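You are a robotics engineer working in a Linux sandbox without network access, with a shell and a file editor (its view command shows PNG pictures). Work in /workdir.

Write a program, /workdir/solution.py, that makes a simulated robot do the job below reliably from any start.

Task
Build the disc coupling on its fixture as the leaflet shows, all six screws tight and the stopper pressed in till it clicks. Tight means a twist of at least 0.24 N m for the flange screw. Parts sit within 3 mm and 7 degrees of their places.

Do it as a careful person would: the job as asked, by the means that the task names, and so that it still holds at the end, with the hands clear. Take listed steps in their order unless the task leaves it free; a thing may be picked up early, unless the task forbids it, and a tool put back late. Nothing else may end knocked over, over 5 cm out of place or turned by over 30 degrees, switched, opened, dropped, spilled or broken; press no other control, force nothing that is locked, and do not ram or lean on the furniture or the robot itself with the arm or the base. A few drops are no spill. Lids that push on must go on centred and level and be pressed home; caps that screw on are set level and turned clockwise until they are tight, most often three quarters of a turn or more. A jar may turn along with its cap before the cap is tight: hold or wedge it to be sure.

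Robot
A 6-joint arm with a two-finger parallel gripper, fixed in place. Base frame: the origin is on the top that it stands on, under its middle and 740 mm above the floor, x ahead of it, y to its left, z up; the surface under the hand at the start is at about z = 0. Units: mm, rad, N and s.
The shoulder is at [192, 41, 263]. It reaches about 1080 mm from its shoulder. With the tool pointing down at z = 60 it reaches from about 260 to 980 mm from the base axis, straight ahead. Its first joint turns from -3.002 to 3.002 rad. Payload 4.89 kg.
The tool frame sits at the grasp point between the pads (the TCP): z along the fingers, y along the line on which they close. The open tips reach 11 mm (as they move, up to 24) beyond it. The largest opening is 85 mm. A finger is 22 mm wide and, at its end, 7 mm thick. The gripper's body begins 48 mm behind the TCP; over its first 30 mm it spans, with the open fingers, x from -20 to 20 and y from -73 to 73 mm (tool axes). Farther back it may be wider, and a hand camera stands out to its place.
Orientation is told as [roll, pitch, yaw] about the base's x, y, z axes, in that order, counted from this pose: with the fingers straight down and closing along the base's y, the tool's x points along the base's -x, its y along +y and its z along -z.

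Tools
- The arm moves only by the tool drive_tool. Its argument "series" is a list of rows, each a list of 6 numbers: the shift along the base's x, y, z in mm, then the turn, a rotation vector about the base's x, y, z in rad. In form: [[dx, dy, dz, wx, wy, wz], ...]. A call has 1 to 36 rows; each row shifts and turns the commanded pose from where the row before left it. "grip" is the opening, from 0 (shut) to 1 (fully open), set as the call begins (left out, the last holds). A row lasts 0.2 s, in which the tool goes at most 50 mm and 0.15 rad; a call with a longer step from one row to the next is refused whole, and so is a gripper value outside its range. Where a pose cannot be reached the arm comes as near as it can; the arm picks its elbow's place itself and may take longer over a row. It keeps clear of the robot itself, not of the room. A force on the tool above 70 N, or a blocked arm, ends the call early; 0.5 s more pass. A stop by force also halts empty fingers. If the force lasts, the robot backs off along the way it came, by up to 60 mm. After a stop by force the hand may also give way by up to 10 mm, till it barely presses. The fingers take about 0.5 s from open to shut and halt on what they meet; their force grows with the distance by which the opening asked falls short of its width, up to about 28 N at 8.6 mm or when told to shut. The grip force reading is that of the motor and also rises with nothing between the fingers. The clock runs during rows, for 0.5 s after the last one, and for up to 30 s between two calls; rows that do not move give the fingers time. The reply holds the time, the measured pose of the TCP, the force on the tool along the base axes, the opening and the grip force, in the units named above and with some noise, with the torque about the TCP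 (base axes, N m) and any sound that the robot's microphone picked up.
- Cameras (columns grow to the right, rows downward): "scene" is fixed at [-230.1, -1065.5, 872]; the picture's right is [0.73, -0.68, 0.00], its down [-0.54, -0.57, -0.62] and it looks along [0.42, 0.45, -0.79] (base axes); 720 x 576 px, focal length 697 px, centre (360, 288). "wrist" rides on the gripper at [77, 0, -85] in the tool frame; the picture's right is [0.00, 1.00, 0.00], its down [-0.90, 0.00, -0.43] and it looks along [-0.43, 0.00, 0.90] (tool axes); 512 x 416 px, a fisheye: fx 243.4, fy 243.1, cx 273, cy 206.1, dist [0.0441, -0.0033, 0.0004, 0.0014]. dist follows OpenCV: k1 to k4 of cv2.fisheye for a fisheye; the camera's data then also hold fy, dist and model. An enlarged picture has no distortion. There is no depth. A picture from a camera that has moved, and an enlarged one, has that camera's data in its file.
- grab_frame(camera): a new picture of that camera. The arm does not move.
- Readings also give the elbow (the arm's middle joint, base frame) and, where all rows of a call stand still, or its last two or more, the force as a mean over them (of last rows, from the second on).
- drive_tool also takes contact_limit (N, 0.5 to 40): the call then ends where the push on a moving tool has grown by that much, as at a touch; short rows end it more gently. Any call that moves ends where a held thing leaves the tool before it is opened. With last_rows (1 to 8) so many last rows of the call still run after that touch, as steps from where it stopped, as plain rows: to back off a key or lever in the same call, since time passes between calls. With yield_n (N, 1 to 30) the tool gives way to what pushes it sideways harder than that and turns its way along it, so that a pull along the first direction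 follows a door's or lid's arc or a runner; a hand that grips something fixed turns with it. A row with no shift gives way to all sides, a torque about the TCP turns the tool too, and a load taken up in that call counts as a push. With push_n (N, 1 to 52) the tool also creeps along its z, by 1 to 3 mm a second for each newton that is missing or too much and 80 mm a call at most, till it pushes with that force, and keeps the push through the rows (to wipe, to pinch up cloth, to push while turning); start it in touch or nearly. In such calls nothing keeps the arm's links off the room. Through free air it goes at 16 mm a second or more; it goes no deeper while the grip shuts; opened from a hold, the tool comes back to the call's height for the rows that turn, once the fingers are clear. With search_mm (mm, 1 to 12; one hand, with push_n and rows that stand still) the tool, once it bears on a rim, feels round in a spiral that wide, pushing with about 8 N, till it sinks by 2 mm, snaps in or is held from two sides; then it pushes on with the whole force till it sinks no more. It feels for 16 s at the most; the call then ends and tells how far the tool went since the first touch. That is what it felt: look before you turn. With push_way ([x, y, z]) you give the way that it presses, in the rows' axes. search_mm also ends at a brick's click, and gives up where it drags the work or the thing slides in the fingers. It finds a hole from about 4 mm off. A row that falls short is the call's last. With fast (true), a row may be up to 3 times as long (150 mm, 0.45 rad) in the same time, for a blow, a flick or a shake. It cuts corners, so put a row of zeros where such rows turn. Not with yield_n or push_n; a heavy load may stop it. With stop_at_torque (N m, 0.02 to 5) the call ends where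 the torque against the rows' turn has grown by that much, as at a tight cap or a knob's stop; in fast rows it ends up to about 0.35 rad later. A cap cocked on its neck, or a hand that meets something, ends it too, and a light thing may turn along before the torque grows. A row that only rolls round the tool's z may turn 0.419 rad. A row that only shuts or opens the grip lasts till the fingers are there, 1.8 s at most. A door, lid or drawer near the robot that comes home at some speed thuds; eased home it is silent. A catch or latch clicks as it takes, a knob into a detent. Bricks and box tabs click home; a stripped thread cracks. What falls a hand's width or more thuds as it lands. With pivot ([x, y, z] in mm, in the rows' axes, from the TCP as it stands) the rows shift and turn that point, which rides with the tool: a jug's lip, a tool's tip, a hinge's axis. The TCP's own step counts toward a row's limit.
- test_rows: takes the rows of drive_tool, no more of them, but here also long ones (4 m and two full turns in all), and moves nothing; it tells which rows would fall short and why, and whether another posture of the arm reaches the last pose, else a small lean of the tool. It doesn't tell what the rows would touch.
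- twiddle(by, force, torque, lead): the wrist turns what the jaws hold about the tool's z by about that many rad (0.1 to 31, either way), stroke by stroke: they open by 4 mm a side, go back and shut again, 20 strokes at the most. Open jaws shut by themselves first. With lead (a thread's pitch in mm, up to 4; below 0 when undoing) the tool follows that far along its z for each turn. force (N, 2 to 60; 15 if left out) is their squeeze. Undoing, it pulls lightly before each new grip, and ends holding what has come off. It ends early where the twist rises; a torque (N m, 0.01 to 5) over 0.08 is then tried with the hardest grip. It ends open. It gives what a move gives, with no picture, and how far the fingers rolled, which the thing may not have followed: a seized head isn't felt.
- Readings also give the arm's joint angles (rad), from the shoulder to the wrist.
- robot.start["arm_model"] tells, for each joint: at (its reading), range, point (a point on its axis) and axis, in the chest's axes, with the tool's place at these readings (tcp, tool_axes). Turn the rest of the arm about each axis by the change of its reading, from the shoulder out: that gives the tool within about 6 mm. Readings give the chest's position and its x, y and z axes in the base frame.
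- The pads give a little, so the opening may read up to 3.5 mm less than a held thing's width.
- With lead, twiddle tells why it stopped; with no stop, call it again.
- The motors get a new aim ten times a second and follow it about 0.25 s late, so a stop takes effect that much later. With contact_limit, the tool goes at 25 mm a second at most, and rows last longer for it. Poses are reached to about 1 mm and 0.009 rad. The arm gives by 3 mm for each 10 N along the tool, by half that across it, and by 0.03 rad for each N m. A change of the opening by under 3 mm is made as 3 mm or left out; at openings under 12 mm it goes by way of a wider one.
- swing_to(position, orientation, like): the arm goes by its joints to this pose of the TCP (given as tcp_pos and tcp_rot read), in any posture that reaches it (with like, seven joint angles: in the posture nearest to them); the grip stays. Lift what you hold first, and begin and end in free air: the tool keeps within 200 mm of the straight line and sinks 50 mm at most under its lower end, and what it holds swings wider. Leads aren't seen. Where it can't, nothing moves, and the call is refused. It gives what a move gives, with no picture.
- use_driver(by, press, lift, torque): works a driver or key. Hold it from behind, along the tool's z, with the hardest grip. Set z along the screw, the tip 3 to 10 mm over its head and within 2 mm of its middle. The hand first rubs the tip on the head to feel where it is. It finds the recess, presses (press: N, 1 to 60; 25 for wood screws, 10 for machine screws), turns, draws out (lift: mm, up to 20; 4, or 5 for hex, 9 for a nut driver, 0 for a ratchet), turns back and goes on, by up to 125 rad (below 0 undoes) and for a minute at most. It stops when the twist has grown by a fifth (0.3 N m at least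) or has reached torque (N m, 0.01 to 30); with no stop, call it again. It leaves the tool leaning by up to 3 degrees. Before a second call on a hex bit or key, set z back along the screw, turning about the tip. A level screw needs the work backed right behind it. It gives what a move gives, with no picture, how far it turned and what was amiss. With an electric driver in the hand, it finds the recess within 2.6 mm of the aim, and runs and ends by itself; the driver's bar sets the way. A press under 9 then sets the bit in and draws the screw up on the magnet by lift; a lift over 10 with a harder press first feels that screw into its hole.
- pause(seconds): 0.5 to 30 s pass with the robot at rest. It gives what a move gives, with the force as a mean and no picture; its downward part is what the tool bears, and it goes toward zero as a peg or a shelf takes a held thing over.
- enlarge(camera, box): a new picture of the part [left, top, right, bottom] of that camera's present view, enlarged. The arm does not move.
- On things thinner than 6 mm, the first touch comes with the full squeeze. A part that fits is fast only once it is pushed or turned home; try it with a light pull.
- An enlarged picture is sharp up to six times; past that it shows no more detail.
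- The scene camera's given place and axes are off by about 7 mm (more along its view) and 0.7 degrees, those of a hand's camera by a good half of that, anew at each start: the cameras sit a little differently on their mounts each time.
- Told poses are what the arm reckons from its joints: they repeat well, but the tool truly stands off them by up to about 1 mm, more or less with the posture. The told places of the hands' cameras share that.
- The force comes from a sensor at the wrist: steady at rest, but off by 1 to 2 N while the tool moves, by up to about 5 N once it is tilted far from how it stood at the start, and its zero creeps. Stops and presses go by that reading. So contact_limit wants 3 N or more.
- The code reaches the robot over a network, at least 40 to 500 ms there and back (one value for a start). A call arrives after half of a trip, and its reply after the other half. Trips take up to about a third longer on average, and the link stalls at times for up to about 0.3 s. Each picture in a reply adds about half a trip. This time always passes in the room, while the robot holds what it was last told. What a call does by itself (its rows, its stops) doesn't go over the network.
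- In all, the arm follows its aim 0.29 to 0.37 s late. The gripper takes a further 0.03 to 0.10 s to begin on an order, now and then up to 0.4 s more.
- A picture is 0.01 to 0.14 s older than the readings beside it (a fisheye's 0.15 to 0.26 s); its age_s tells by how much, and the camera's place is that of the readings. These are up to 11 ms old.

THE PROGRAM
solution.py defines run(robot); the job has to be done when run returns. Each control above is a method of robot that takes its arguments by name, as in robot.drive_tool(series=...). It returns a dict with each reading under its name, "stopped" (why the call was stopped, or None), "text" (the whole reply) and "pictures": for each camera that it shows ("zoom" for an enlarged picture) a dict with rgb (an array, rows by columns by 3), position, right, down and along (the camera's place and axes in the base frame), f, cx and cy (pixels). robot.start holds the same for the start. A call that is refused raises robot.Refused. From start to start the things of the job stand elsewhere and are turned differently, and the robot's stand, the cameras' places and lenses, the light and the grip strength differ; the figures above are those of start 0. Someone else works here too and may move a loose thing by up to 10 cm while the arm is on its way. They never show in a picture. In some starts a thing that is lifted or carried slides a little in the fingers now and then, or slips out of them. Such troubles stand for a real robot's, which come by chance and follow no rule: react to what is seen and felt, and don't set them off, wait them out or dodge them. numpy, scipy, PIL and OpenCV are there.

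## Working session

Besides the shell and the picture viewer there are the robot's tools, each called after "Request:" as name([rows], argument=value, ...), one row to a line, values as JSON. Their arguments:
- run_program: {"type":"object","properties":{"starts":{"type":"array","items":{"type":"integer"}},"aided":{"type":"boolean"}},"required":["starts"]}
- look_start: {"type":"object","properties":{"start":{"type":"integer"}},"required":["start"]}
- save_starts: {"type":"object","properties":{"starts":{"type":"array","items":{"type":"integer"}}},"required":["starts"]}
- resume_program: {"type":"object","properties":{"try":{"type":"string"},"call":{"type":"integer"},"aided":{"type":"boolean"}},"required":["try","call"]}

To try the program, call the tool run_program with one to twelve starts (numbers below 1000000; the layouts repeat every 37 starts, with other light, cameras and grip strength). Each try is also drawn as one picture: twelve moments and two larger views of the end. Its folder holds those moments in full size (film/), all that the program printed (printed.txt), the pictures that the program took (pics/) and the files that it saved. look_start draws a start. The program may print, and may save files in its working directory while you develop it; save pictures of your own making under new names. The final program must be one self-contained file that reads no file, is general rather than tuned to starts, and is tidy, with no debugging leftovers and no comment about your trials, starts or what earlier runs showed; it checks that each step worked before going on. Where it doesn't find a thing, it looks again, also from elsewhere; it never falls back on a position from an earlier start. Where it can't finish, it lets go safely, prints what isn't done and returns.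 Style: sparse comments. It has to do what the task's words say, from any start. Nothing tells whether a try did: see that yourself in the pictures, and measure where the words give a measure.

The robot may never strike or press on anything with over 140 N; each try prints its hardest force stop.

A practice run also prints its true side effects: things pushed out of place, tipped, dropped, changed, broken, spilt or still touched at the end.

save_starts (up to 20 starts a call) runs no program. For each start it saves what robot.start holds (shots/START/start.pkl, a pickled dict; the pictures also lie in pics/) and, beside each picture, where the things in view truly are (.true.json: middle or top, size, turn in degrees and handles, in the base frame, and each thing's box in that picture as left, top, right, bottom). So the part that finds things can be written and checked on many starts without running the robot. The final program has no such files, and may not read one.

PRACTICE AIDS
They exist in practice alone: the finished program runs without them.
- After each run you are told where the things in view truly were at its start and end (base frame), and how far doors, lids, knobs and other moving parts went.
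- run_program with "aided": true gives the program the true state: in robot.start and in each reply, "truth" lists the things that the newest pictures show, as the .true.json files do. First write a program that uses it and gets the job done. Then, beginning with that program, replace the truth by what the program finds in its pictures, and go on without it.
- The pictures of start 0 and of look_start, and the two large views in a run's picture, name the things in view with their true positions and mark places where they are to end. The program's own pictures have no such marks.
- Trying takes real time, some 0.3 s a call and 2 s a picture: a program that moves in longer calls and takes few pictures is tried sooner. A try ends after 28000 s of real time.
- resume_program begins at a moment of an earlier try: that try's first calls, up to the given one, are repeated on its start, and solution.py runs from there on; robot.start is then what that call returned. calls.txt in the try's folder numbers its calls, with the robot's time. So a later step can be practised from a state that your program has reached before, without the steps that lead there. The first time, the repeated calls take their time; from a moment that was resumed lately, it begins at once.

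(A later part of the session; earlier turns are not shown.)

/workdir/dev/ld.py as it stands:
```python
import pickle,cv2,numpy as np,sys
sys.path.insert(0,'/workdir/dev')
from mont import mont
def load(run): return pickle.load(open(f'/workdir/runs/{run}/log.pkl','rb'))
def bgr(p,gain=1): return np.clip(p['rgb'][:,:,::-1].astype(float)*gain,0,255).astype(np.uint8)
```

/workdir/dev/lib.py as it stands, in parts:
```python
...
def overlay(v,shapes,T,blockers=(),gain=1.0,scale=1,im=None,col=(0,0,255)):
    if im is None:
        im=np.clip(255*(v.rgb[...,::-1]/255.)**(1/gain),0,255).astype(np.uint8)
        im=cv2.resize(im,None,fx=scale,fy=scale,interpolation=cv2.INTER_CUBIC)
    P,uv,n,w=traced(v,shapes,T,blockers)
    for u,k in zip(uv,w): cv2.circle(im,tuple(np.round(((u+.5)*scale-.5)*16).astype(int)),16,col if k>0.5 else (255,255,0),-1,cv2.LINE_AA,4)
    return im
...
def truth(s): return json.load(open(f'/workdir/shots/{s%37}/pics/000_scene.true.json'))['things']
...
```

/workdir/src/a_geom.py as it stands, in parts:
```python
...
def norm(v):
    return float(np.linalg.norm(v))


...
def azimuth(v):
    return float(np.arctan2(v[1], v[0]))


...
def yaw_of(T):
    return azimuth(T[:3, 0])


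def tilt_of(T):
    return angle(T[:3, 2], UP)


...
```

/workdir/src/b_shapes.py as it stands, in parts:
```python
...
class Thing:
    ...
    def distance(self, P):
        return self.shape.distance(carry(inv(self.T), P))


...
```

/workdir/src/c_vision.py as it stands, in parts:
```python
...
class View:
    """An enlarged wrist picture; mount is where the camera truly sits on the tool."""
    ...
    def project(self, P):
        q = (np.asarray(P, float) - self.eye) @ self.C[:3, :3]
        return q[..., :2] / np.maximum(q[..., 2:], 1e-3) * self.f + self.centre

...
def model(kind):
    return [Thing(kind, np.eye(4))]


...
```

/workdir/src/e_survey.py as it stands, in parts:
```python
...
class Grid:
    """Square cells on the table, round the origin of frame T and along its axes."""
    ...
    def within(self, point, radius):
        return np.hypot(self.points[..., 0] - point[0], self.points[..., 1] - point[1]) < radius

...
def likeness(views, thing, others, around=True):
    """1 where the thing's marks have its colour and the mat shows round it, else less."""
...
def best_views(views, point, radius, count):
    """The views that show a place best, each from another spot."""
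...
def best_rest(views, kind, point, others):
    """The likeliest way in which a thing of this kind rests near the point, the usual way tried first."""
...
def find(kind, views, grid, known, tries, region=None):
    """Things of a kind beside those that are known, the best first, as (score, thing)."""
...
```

```bash
cd /workdir/dev; cat > t16.py <<'EOF'
from lib import *
for s in map(int,sys.argv[1:]):
    L=load('018_start%d'%s);t0=time.time()
    m,kn=pickle.load(open('/workdir/runs/018_start%d/found2.pkl'%s,'rb'))
    W=[View(p,m,85) for t,r,p in L if t.startswith('tile')]
    known=[Thing(*k) for k in kn if k[0] not in('screw','bush')];tr=truth(s);g=Grid(known[0].T,2.5)
    f=find('screw',W,g,known,12,g.within(known[0].middle,520))
    print('START',s);ims=[]
    for x in tr:
        if x['name']!='flange screw': continue
        c=np.array(x['centre'],float);d=[norm(t.middle-c) for sc,t in f];k=int(np.argmin(d));sc,t=f[k]
        near=[o for o in known if o.distance(c[None])[0]<110];ch=best_views(W,c,21,3)
        s2,t2=best_rest(ch,'screw',c*[1,1,0],near)
        print(c,x.get('size'),'rank',k,'d %.1f sc %.2f like %.2f %.2f'%(d[k],sc,likeness(ch,t,near),likeness(ch,t,near,False)),'| from truth %.2f d %.1f tilt %.0f'%(s2,norm(t2.middle-c),np.degrees(tilt_of(t2.T))))
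        if d[k]>3 or sc<0.7:
            for v in ch:
                im=overlay(v,model('screw'),t2.T,near,gain=1.6,scale=2);u=(v.project(c)*2).astype(int);im=cv2.copyMakeBorder(im,150,150,150,150,0)
                ims.append(im[u[1]:u[1]+300,u[0]:u[0]+300])
    if ims: cv2.imwrite('/workdir/v/m%d.png'%s,np.vstack([np.hstack((ims+[ims[0]*0]*6)[i:i+6]) for i in range(0,len(ims),6)]))
EOF
export OMP_NUM_THREADS=1; (python3 t16.py 13 28 > /tmp/a.txt 2>&1 & python3 t16.py 23 12 > /tmp/b.txt 2>&1; wait); cat /tmp/a.txt /tmp/b.txt
```

```text
START 13
[ 160. -521.    7.] [18.0, 18.0, 35.0] rank 2 d 1.5 sc 0.80 like 0.91 0.91 | from truth 0.80 d 1.5 tilt 78
[ 137. -654.    7.] [18.0, 18.0, 35.0] rank 0 d 0.8 sc 0.88 like 1.00 1.00 | from truth 0.88 d 0.8 tilt 78
[ 239. -727.    7.] [18.0, 18.0, 35.0] rank 5 d 1.2 sc 0.75 like 0.82 0.82 | from truth 0.75 d 1.2 tilt 78
[ 239. -473.   11.] [18.0, 18.0, 35.0] rank 1 d 1.0 sc 0.80 like 1.00 1.00 | from truth 0.68 d 1.0 tilt 100
[ 155. -599.    7.] [18.0, 18.0, 35.0] rank 3 d 0.8 sc 0.77 like 0.90 0.90 | from truth 0.78 d 0.8 tilt 78
[ 307. -662.    7.] [18.0, 18.0, 35.0] rank 4 d 0.9 sc 0.76 like 0.96 0.96 | from truth 0.84 d 0.8 tilt 78
START 28
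[ 686. -433.    7.] [18.0, 18.0, 35.0] rank 3 d 0.8 sc 0.86 like 0.92 0.92 | from truth 0.86 d 0.8 tilt 78
[ 477. -328.    7.] [18.0, 18.0, 35.0] rank 0 d 1.0 sc 0.97 like 1.00 1.00 | from truth 0.97 d 1.0 tilt 78
[ 768. -445.    7.] [18.0, 18.0, 35.0] rank 4 d 0.8 sc 0.70 like 0.77 0.77 | from truth 0.70 d 0.8 tilt 78
[ 632. -462.    7.] [18.0, 18.0, 35.0] rank 2 d 0.4 sc 0.92 like 1.00 1.00 | from truth 0.92 d 0.4 tilt 78
[ 574. -577.    7.] [18.0, 18.0, 35.0] rank 1 d 0.6 sc 0.94 like 0.98 0.98 | from truth 0.94 d 0.6 tilt 78
[ 739. -332.   24.] [18.0, 18.0, 35.0] rank 3 d 114.7 sc 0.86 like 1.00 1.00 | from truth 0.56 d 20.5 tilt 78
START 23
[ 244. -659.    7.] [18.0, 18.0, 35.0] rank 5 d 0.7 sc 0.72 like 0.81 0.81 | from truth 0.72 d 0.7 tilt 78
[ 436. -617.    7.] [18.0, 18.0, 35.0] rank 3 d 1.1 sc 0.74 like 0.83 0.83 | from truth 0.74 d 1.1 tilt 78
[ 388. -822.    7.] [18.0, 18.0, 35.0] rank 1 d 0.8 sc 0.88 like 1.00 1.00 | from truth 0.88 d 0.8 tilt 78
[ 218. -469.    7.] [18.0, 18.0, 35.0] rank 0 d 0.4 sc 0.88 like 1.00 1.00 | from truth 0.88 d 0.4 tilt 78
[ 233. -928.    7.] [18.0, 18.0, 35.0] rank 4 d 1.1 sc 0.73 like 0.79 0.79 | from truth 0.73 d 1.1 tilt 78
[ 173. -552.    7.] [18.0, 18.0, 35.0] rank 2 d 1.1 sc 0.76 like 0.88 0.88 | from truth 0.76 d 1.1 tilt 78
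START 12
[ 398. -858.    7.] [18.0, 18.0, 35.0] rank 5 d 0.9 sc 0.67 like 0.71 0.71 | from truth 0.67 d 0.9 tilt 78
[ 263. -684.   12.] [18.0, 18.0, 35.0] rank 2 d 0.8 sc 0.82 like 1.00 1.00 | from truth 0.82 d 0.8 tilt 110
[ 207. -801.    7.] [18.0, 18.0, 35.0] rank 0 d 1.3 sc 0.86 like 0.91 0.91 | from truth 0.86 d 1.3 tilt 78
[ 143. -689.    7.] [18.0, 18.0, 35.0] rank 1 d 1.0 sc 0.85 like 0.95 0.95 | from truth 0.85 d 1.0 tilt 78
[  94. -674.    7.] [18.0, 18.0, 35.0] rank 3 d 1.1 sc 0.81 like 0.91 0.91 | from truth 0.81 d 1.1 tilt 78
[ 382. -697.    7.] [18.0, 18.0, 35.0] rank 4 d 1.4 sc 0.80 like 0.86 0.86 | from truth 0.80 d 1.4 tilt 78
```

```bash
cd /workdir; cut -c1-230 runs/014_start0/printed.txt | head -70; echo; cut -c1-200 runs/017_start0/printed.txt | head -34; python3 -c "
import json;t=json.load(open('shots/13/pics/000_scene.true.json'))
print(t.keys())
for x in t['things']: print({k:v for k,v in x.items() if k!='box'})"
```

```text
joints allow a turn about the tool's z of: [2.967, -3.142]
inhand key moved [-0.395 -0.076  0.265] [-0.004 -0.004  0.013] score 0.48
[ 0.3  -0.68 94.97] yaw0.8 z[ 0.004 -0.004 -1.   ]
screw [ 242.38 -619.89   51.8 ] yaw-0.0 z[0. 0. 1.] 0.6520895548294627
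tip [ 242.34 -620.56   63.04] yaw-108.7 z[-0.003  0.002  1.   ] -2.754
touch [ 242.6  -620.55   59.94] yaw-108.8 z[-0.003 -0.     1.   ] [-0.8 -0.6 -0.7]
#7 turn t 350.4 [241.6, -619.8, 154.1] [0.0, -0.002, 0.027] F [-1.3, 0.8, 8.5] T [0.06, 0.0, 0.04] w 15.5 27.7  dt4.4 
   tip [ 241.5  -620.48   59.13] yaw-179.2 z[-0.006 -0.004  1.   ] -1.522
#8 turn t 354.0 [241.4, -620.0, 153.4] [-0.005, 0.002, 2.208] F [0.4, 0.0, 7.7] T [-0.04, -0.26, 0.02] w 15.5 27.8  dt8.5 
   tip [ 242.62 -619.71   58.44] yaw-54.2 z[ 0.    -0.003  1.   ] 2.58
tip [ 243.16 -620.16   63.04] yaw-108.6 z[-0.003 -0.005  1.   ] -2.754
touch [ 242.66 -620.16   58.34] yaw-108.6 z[-0.003 -0.005  1.   ] [-1.2  0.3  0.3]
#13 turn t 365.5 [241.8, -619.9, 153.0] [0.005, 0.0, 0.021] F [-1.3, 0.8, 6.1] T [-0.05, 0.02, 0.02] w 15.5 27.7  dt6.0 
   tip [ 241.5  -620.11   58.03] yaw-179.6 z[-0.004 -0.009  1.   ] -1.517
#14 turn t 369.0 [242.2, -620.4, 152.3] [-0.005, -0.007, 2.206] F [-0.1, 0.3, 5.7] T [0.02, -0.19, 0.02] w 15.5 28.3  dt12.8 
   tip [ 242.91 -619.43   57.34] yaw-54.4 z[ 0.005 -0.01   1.   ] 2.581
tip [ 242.56 -620.79   62.54] yaw-108.4 z[-0.001  0.001  1.   ] -2.758
touch [ 242.4  -620.25   57.44] yaw-108.7 z[ 0.001 -0.     1.   ] [-1.   0.4  0. ]
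#19 turn t 380.2 [241.8, -619.7, 152.2] [0.002, 0.0, 0.024] F [-0.7, 1.6, 6.4] T [0.13, -0.09, 0.01] w 15.5 27.8  dt5.7 
   tip [ 241.51 -620.19   57.23] yaw-179.4 z[-0.004 -0.006  1.   ] -1.518
#20 turn t 383.9 [242.3, -619.8, 151.4] [-0.003, -0.002, 2.21] F [0.0, 0.8, 8.3] T [0.01, -0.13, 0.02] w 15.5 28.3  dt12.6 
   tip [ 243.14 -619.32   56.44] yaw-54.1 z[ 0.004 -0.005  1.   ] 2.58
tip [ 241.76 -618.87   62.33] yaw-109.0 z[ 0.003 -0.008  1.   ] -2.749
touch [ 242.74 -620.03   56.33] yaw-109.0 z[ 0.001 -0.008  1.   ] [-0.6 -0.2  0.1]
#25 turn t 395.4 [241.7, -619.8, 151.0] [0.004, -0.004, 0.03] F [0.0, 0.7, 6.4] T [0.08, -0.05, 0.03] w 15.5 27.5  dt6.2 
   tip [ 241.78 -620.09   56.03] yaw-179.0 z[-0.008 -0.008  1.   ] -1.525
#26 turn t 398.2 [241.3, -620.2, 150.6] [0.001, 0.012, -2.431] F [-0.8, -0.3, -0.4] T [-0.23, -0.08, 0.08] w 15.8 28.2 stopped in row 8: the torque grew by the amount asked; the commanded pose is now the measured one dt8.6 stopped
   tip [ 242.02 -618.82   55.64] yaw40.0 z[-0.009 -0.002  1.   ] 0.932
#27 more t 399.9 [241.3, -620.1, 150.6] [0.0, 0.012, -2.377] F [-0.5, 0.0, -0.3] T [-0.01, -0.07, 0.01] w 15.5 27.9  dt4.1 mean force: [-0.59, -0.17, -0.23]
#28 more t 401.7 [241.3, -620.1, 150.6] [0.0, 0.012, -2.395] F [-0.6, 0.0, 0.0] T [-0.01, -0.09, 0.0] w 15.5 28.1  dt4.0 mean force: [-0.38, 0.03, -0.3]
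#29 more t 403.4 [241.3, -620.1, 150.5] [0.0, 0.012, -2.412] F [-0.6, 0.3, -0.6] T [-0.03, -0.09, 0.0] w 15.5 27.7  dt3.7 mean force: [-0.58, 0.03, -0.6]
#30 more t 405.2 [241.3, -620.1, 150.5] [0.0, 0.012, -2.435] F [-0.3, -0.1, -0.6] T [0.0, -0.03, 0.01] w 15.5 27.7  dt4.4 mean force: [-0.5, 0.09, -0.41]
#31 more t 406.9 [241.3, -620.1, 150.5] [0.0, 0.012, -2.452] F [-0.5, 0.2, -0.5] T [-0.02, -0.07, 0.01] w 15.5 27.5  dt3.7 mean force: [-0.4, 0.16, -0.32]
#32 more t 408.7 [241.3, -620.1, 150.5] [0.0, 0.012, -2.475] F [-0.4, 0.3, 0.4] T [-0.04, -0.05, 0.02] w 15.5 27.7  dt3.7 mean force: [-0.56, 0.12, -0.03]

#2 push t 401.4 [242.1, -619.0, 143.5] [-0.01, -0.004, 2.211] F [-1.4, 2.9, 4.3] T [0.22, 0.05, 0.07] w 15.5 27.5  dt4.2 mean force: [-1.73, 2.94, 4.7]
#3 backlash t 403.0 [241.9, -618.8, 143.5] [-0.01, 0.0, 2.229] F [-1.9, 1.6, 3.6] T [0.19, 0.02, 0.01] w 15.5 27.7  dt3.4 
#4 backlash t 404.6 [241.9, -619.0, 143.5] [-0.011, -0.002, 2.257] F [-2.5, 3.1, 6.0] T [0.28, 0.23, 0.01] w 15.5 27.7  dt3.2 
#5 backlash t 406.1 [241.9, -619.6, 143.6] [-0.012, -0.004, 2.285] F [-1.9, 3.0, 5.1] T [0.24, 0.12, 0.02] w 15.5 27.8  dt3.6 
#6 backlash t 407.6 [241.7, -619.5, 143.6] [-0.012, 0.0, 2.309] F [-1.3, 2.1, 5.8] T [0.08, -0.05, 0.0] w 15.5 28.1  dt4.0 
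#7 backlash t 409.3 [241.8, -619.8, 143.6] [-0.014, -0.002, 2.332] F [-2.2, 3.4, 7.1] T [0.19, 0.09, -0.01] w 15.5 27.8  dt4.3 
#8 backlash t 410.9 [241.7, -619.8, 143.6] [-0.014, -0.002, 2.358] F [-0.9, 1.2, 5.1] T [0.11, -0.07, 0.0] w 15.5 28.0  dt3.8 
#9 backlash t 412.7 [241.5, -619.6, 143.6] [-0.014, 0.002, 2.382] F [-0.4, -0.1, 3.7] T [0.0, -0.05, -0.01] w 15.5 27.9  dt4.1 
#10 backlash t 414.2 [241.5, -619.7, 143.6] [-0.014, 0.002, 2.408] F [-0.8, 1.6, 7.2] T [0.07, 0.02, 0.0] w 15.5 28.0  dt3.2 
#11 backlash t 415.9 [241.5, -619.8, 143.6] [-0.014, 0.0, 2.435] F [-0.7, 0.8, 5.9] T [0.05, -0.05, -0.02] w 15.5 28.2  dt3.2 
#12 backlash t 417.4 [241.4, -619.4, 143.5] [-0.011, 0.003, 2.457] F [-1.0, 0.6, 5.2] T [0.03, -0.08, -0.03] w 15.5 27.2  dt3.6 
#13 backlash t 419.0 [241.5, -619.5, 143.5] [-0.011, 0.003, 2.484] F [-1.3, 1.3, 6.3] T [0.02, -0.09, -0.06] w 15.5 27.5  dt3.6 
#14 backlash t 420.6 [241.5, -619.4, 143.6] [-0.009, 0.003, 2.508] F [-0.6, 0.7, 5.7] T [0.01, 0.01, -0.07] w 15.5 27.5  dt3.4 
#16 plain t 425.0 [242.0, -619.3, 155.7] [-0.009, 0.003, 2.373] F [-0.6, -0.4, -1.4] T [0.06, -0.08, 0.0] w 15.5 28.0  dt3.8 mean force: [-0.56, -0.25, -1.13]
   tip [ 243.61 -618.76   60.91] yaw-44.0 z[-0.008 -0.004  1.   ]
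touch [ 243.51 -621.46   53.71] yaw-44.0 z[-0.008 -0.004  1.   ] [-0.4  0.2 -0.4]
   tip [ 243.49 -623.08   53.72] yaw-81.4 z[-0.016 -0.004  1.   ]
   tip [ 242.71 -622.46   53.82] yaw-81.4 z[-0.017 -0.003  1.   ]
   tip [ 242.61 -622.46   53.82] yaw-81.4 z[-0.017 -0.003  1.   ]
   tip [ 242.58 -622.27   53.82] yaw-81.4 z[-0.017 -0.005  1.   ]
#23 push t 438.5 [239.2, -622.4, 148.6] [-0.019, -0.002, 1.721] F [0.9, 0.4, 5.9] T [-0.01, -0.26, 0.01] w 15.5 27.7  dt4.7 mean force: [1.15, 0.19, 5.35]
#24 back t 440.0 [239.9, -622.6, 148.5] [-0.008, -0.004, 1.772] F [-0.7, 0.9, 6.2] T [0.13, -0.04, -0.01] w 15.5 27.7  dt3.8 
#25 yield t 443.0 [239.6, -622.1, 155.4] [-0.01, 0.017, 1.773] F [-0.9, -0.2, -0.8] T [0.01, -0.13, 0.02] w 15.5 28.0  dt6.2 mean force: [-0.68, -0.13, -0.69]
   tip [ 241.59 -623.85   60.63] yaw-78.4 z[-0.013  0.015  1.   ]
touch [ 243.95 -621.21   53.74] yaw-78.0 z[-0.022 -0.006  1.   ] [-0.9 -0.2  0.8]
   tip [ 243.34 -621.62   53.76] yaw-81.8 z[-0.028 -0.004  1.   ]
   tip [ 242.64 -621.46   53.57] yaw-81.8 z[-0.032 -0.003  0.999]
   tip [ 242.54 -621.56   53.57] yaw-81.8 z[-0.032 -0.003  0.999]
   tip [ 242.26 -621.58   53.56] yaw-81.8 z[-0.03  -0.002  1.   ]
#32 push t 454.2 [237.2, -621.7, 148.4] [-0.03, -0.002, 1.712] F [0.8, 0.3, 6.5] T [0.01, -0.2, 0.0] w 15.5 28.2  dt4.0 mean force: [0.88, 0.17, 5.94]
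#33 back t 455.7 [237.8, -621.9, 148.6] [-0.021, 0.003, 1.763] F [-0.9, 0.0, 6.4] T [0.07, -0.11, -0.01] w 15.5 27.7  dt3.2 
#34 wiggle t 459.3 [238.0, -621.7, 159.7] [-0.023, -0.004, 1.761] F [-0.5, 0.5, -1.1] T [-0.09, -0.07, -0.01] w 15.5 27.9  dt4.2 
   tip [ 240.8  -621.28   64.94] yaw-79.1 z[-0.022 -0.008  1.   ]
touch [ 242.53 -619.41   53.93] yaw-79.1 z[-0.02  -0.007  1.   ] [-1.4  0.2  0.3]
dict_keys(['time_s', 'things'])
{'name': 'thick lobed hub', 'centre': [100.0, -400.0, 16.0], 'size': [92.0, 91.0, 32.0], 'yaw': -41.0, 'tilt': 0, 'foot_top_z': [0.0, 32.0]}
{'name': 'flex disc', 'centre': [364.0, -556.0, 6.0], 'size': [83.0, 92.0, 12.0], 'yaw': -152.0, 'tilt': 0, 'foot_top_z': [0.0, 12.0]}
{'name': 'thin lobed hub', 'centre': [332.0, -386.0, 16.0], 'size': [92.0, 91.0, 32.0], 'yaw': 26.0, 'tilt': 0, 'foot_top_z': [0.0, 32.0]}
{'name': 'spacer bush', 'centre': [430.0, -816.0, 8.0], 'size': [19.0, 19.0, 16.0], 'yaw': 11.0, 'tilt': 0, 'foot_top_z': [0.0, 16.0]}
{'name': 'spacer bush', 'centre': [117.0, -839.0, 8.0], 'size': [19.0, 19.0, 16.0], 'yaw': -146.0, 'tilt': 0, 'foot_top_z': [0.0, 16.0]}
{'name': 'spacer bush', 'centre': [441.0, -725.0, 8.0], 'size': [19.0, 19.0, 16.0], 'yaw': -37.0, 'tilt': 0, 'foot_top_z': [0.0, 16.0]}
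{'name': 'spacer bush', 'centre': [199.0, -440.0, 8.0], 'size': [19.0, 19.0, 16.0], 'yaw': 24.0, 'tilt': 0, 'foot_top_z': [0.0, 16.0]}
{'name': 'spacer bush', 'centre': [157.0, -726.0, 8.0], 'size': [19.0, 19.0, 16.0], 'yaw': -124.0, 'tilt': 0, 'foot_top_z': [0.0, 16.0]}
{'name': 'spacer bush', 'centre': [206.0, -646.0, 8.0], 'size': [19.0, 19.0, 16.0], 'yaw': 121.0, 'tilt': 0, 'foot_top_z': [0.0, 16.0]}
{'name': 'flange screw', 'centre': [160.0, -521.0, 7.0], 'size': [18.0, 18.0, 35.0], 'yaw': -158.0, 'tilt': 78, 'foot_top_z': [-9.0, 23.0]}
{'name': 'flange screw', 'centre': [137.0, -654.0, 7.0], 'size': [18.0, 18.0, 35.0], 'yaw': -138.0, 'tilt': 78, 'foot_top_z': [-9.0, 23.0]}
{'name': 'flange screw', 'centre': [239.0, -727.0, 7.0], 'size': [18.0, 18.0, 35.0], 'yaw': -28.0, 'tilt': 78, 'foot_top_z': [-7.0, 21.0]}
{'name': 'flange screw', 'centre': [239.0, -473.0, 11.0], 'size': [18.0, 18.0, 35.0], 'yaw': 98.0, 'tilt': 99, 'foot_top_z': [-1.0, 22.0]}
{'name': 'flange screw', 'centre': [155.0, -599.0, 7.0], 'size': [18.0, 18.0, 35.0], 'yaw': -101.0, 'tilt': 78, 'foot_top_z': [-9.0, 23.0]}
{'name': 'flange screw', 'centre': [307.0, -662.0, 7.0], 'size': [18.0, 18.0, 35.0], 'yaw': 15.0, 'tilt': 78, 'foot_top_z': [-7.0, 21.0]}
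{'name': 'bore stopper', 'centre': [233.0, -777.0, 9.0], 'size': [26.0, 26.0, 18.0], 'yaw': 89.0, 'tilt': 0, 'foot_top_z': [0.0, 18.0]}
```

```bash
cd /workdir; cut -c1-420 runs/013_start0/printed.txt | head -20; echo; cut -c1-300 runs/015_start0/printed.txt | head -30; tail -22 runs/017_start0/printed.txt | cut -c1-150; cd dev; python3 - <<'EOF'
from lib import *
for s in (13,12):
    m,kn=pickle.load(open('/workdir/runs/018_start%d/found2.pkl'%s,'rb'));tr=truth(s)
    for k,T in kn:
        if k in('screw','disc','thick hub','thin hub'):
            x=min(tr,key=lambda x:norm(Thing(k,T).middle-x['centre']));print(k,x['yaw'],x['tilt'],'head %.0f'%np.degrees(azimuth(T[:3,2]) if k=='screw' else yaw_of(T)))
EOF
```

```text
inhand key moved [ 0.102 -0.086  0.27 ] [ 0.005  0.006 -0.   ] score 0.90
[ 0.73 -0.63 94.88] yaw-0.0 z[-0.006  0.005 -1.   ]
screw [ 242.25 -620.08   51.85] yaw0.0 z[ 0. -0.  1.] 0.7034326420120832
tip [ 242.46 -620.44   65.02] yaw89.8 z[ 0.002 -0.001  1.   ]
#6 driver t 398.7 [242.9, -618.3, 151.4] [-0.002, -0.018, 2.393] F [-0.6, 0.2, -1.4] T [-0.05, -0.08, 0.0] w 15.5 27.6  dt110.7 turned: 10.315
tip [ 242.74 -617.04   56.52] yaw-42.9 z[ 0.004 -0.013  1.   ]
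inhand key moved [ 0.226  0.139 -0.401] [-0.001  0.001 -0.002] score 0.87
[ 0.96 -0.49 94.48] yaw-0.1 z[-0.006  0.003 -1.   ]
screw [ 242.36 -619.4    51.54] yaw-0.0 z[0. 0. 1.] 0.6207852065231252
tip [ 242.72 -619.6    64.82] yaw90.2 z[0.005 0.001 1.   ]
#12 driver t 454.0 [241.4, -619.1, 143.7] [0.009, -0.021, -2.416] F [-0.5, -1.2, 0.2] T [-0.02, -0.11, 0.0] w 15.5 28.0 the grip bears no more twist dt91.8 turned: 8.674 | stopped: the grip bears no more twist
tip [ 240.87 -620.05   49.22] yaw41.7 z[0.007 0.014 1.   ]

Traceback (most recent call last):
  File "solution.py", line 861, in run
    arm.run([rolled(arm.aim,-back*(i+1)/8) for i in range(8)],free=True);R0=arm.aim[:3,:3]
    ~~~~~~~^^^^^^^^^^^^^^^^^^^^^^^^^^^^^^^^^^^^^^^^^^^^^^^^^^^^^^^^^^^^^
  File "solution.py", line 708, in run
    reply = self.read(self.robot.drive_tool(series=rows, **options))
                      ~~~~~~~~~~~~~~~~~~~~~^^^^^^^^^^^^^^^^^^^^^^^^
  File "solution.py", line 759, in call
    t=time.time();r=getattr(robot,name)(**k);s.n+=1;s.dt=time.time()-t
                    ~~~~~~~~~~~~~~~~~~~^^^^^
Refused: row 1 steps farther than a row can; nothing moved
#52 wiggle t 491.6 [237.9, -621.0, 160.0] [-0.026, 0.005, 1.759] F [-0.8, 0.3, -1.5] T [-0.05, -0.13, -0.02] w 15.5 27.9  dt4.6 
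   tip [ 241.14 -621.37   65.25] yaw-79.2 z[-0.026  0.     1.   ]
touch [ 242.44 -619.57   53.75] yaw-79.2 z[-0.026  0.     1.   ] [-0.7  0.   1.3]
   tip [ 242.71 -620.1    53.69] yaw-81.9 z[-0.037 -0.003  0.999]
   tip [ 241.91 -620.78   53.59] yaw-81.9 z[-0.038 -0.003  0.999]
   tip [ 241.73 -620.77   53.6 ] yaw-81.9 z[-0.038 -0.001  0.999]
   tip [ 241.63 -620.77   53.6 ] yaw-81.9 z[-0.038 -0.001  0.999]
#59 push t 503.2 [235.4, -620.4, 148.4] [-0.038, 0.002, 1.712] F [0.9, 0.7, 6.0] T [0.02, -0.14, 0.01] w 15.5 28.2  dt4.4 mean force: [0.82, 0.41, 5.2
#60 more t 505.2 [233.8, -620.0, 148.1] [-0.044, 0.003, 1.702] F [1.5, 0.2, 6.1] T [0.07, -0.23, 0.01] w 15.5 27.6  dt4.4 
#66 more t 554.1 [235.9, -620.6, 148.2] [-0.023, 0.002, 1.55] F [-3.3, -0.4, 6.1] T [-0.11, 0.11, 0.0] w 15.5 27.4  dt17.1 
#67 more t 556.0 [236.5, -620.4, 148.4] [-0.023, 0.0, 1.484] F [-1.9, -0.2, 6.4] T [0.01, -0.04, 0.0] w 15.5 27.8  dt4.6 
#68 more t 558.1 [236.8, -620.8, 148.4] [-0.024, -0.005, 1.431] F [-2.1, 0.3, 6.4] T [-0.02, -0.04, 0.01] w 15.5 28.1  dt5.2 
#69 more t 560.1 [237.0, -620.6, 148.4] [-0.026, -0.004, 1.37] F [-2.6, -0.5, 6.1] T [-0.08, -0.06, 0.0] w 15.5 27.3  dt4.8 
#70 more t 562.0 [237.0, -620.3, 148.3] [-0.026, -0.007, 1.306] F [-0.5, -0.5, 6.3] T [-0.05, -0.05, 0.0] w 15.5 27.5  dt4.8 
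#71 more t 564.0 [236.9, -620.5, 148.3] [-0.026, -0.009, 1.246] F [-0.8, -0.3, 5.7] T [-0.06, -0.09, 0.0] w 15.5 27.9  dt4.4 
#72 more t 566.0 [237.5, -620.5, 148.5] [-0.024, -0.005, 1.19] F [-0.1, 0.4, 6.1] T [-0.07, -0.1, 0.01] w 15.5 27.8  dt4.2 
#73 more t 567.9 [237.1, -620.8, 148.5] [-0.028, -0.014, 1.128] F [-1.6, -0.6, 5.7] T [-0.08, -0.09, 0.01] w 15.5 28.1  dt5.0 
#74 more t 569.9 [237.5, -620.8, 148.4] [-0.021, -0.016, 1.066] F [-0.4, 0.2, 5.4] T [-0.08, -0.08, 0.01] w 15.5 27.7  dt5.0 
#75 more t 571.9 [237.3, -620.5, 148.3] [-0.026, -0.014, 1.005] F [-0.6, -0.6, 4.2] T [-0.01, -0.19, 0.0] w 15.5 27.8  dt5.3 
#76 more t 573.8 [237.2, -620.6, 148.2] [-0.022, -0.017, 0.944] F [-0.6, 0.1, 6.1] T [-0.11, -0.08, 0.02] w 15.5 27.6  dt4.7 
#77 more t 575.8 [237.5, -621.0, 148.3] [-0.023, -0.019, 0.883] F [-1.0, -0.3, 6.4] T [-0.03, 0.0, 0.0] w 15.5 28.1  dt4.5 
#78 more t 577.8 [237.8, -620.9, 148.2] [-0.018, -0.019, 0.829] F [-1.1, -0.1, 5.9] T [-0.08, -0.15, 0.0] w 15.5 28.1  dt4.0 
thick hub -41.0 0 head 109
thin hub 26.0 0 head 56
disc -152.0 0 head 118
screw -138.0 78 head -31
screw 98.0 99 head 100
screw -158.0 78 head 94
screw 15.0 78 head -122
screw -28.0 78 head -165
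screw 26.0 0 head -149
thick hub -2.0 0 head 28
thin hub 158.0 0 head 68
disc -90.0 0 head 60
screw -52.0 78 head 172
screw 3.0 78 head 140
screw -59.0 110 head 29
screw 58.0 78 head -166
screw 66.0 78 head -71
screw 32.0 78 head -105
```

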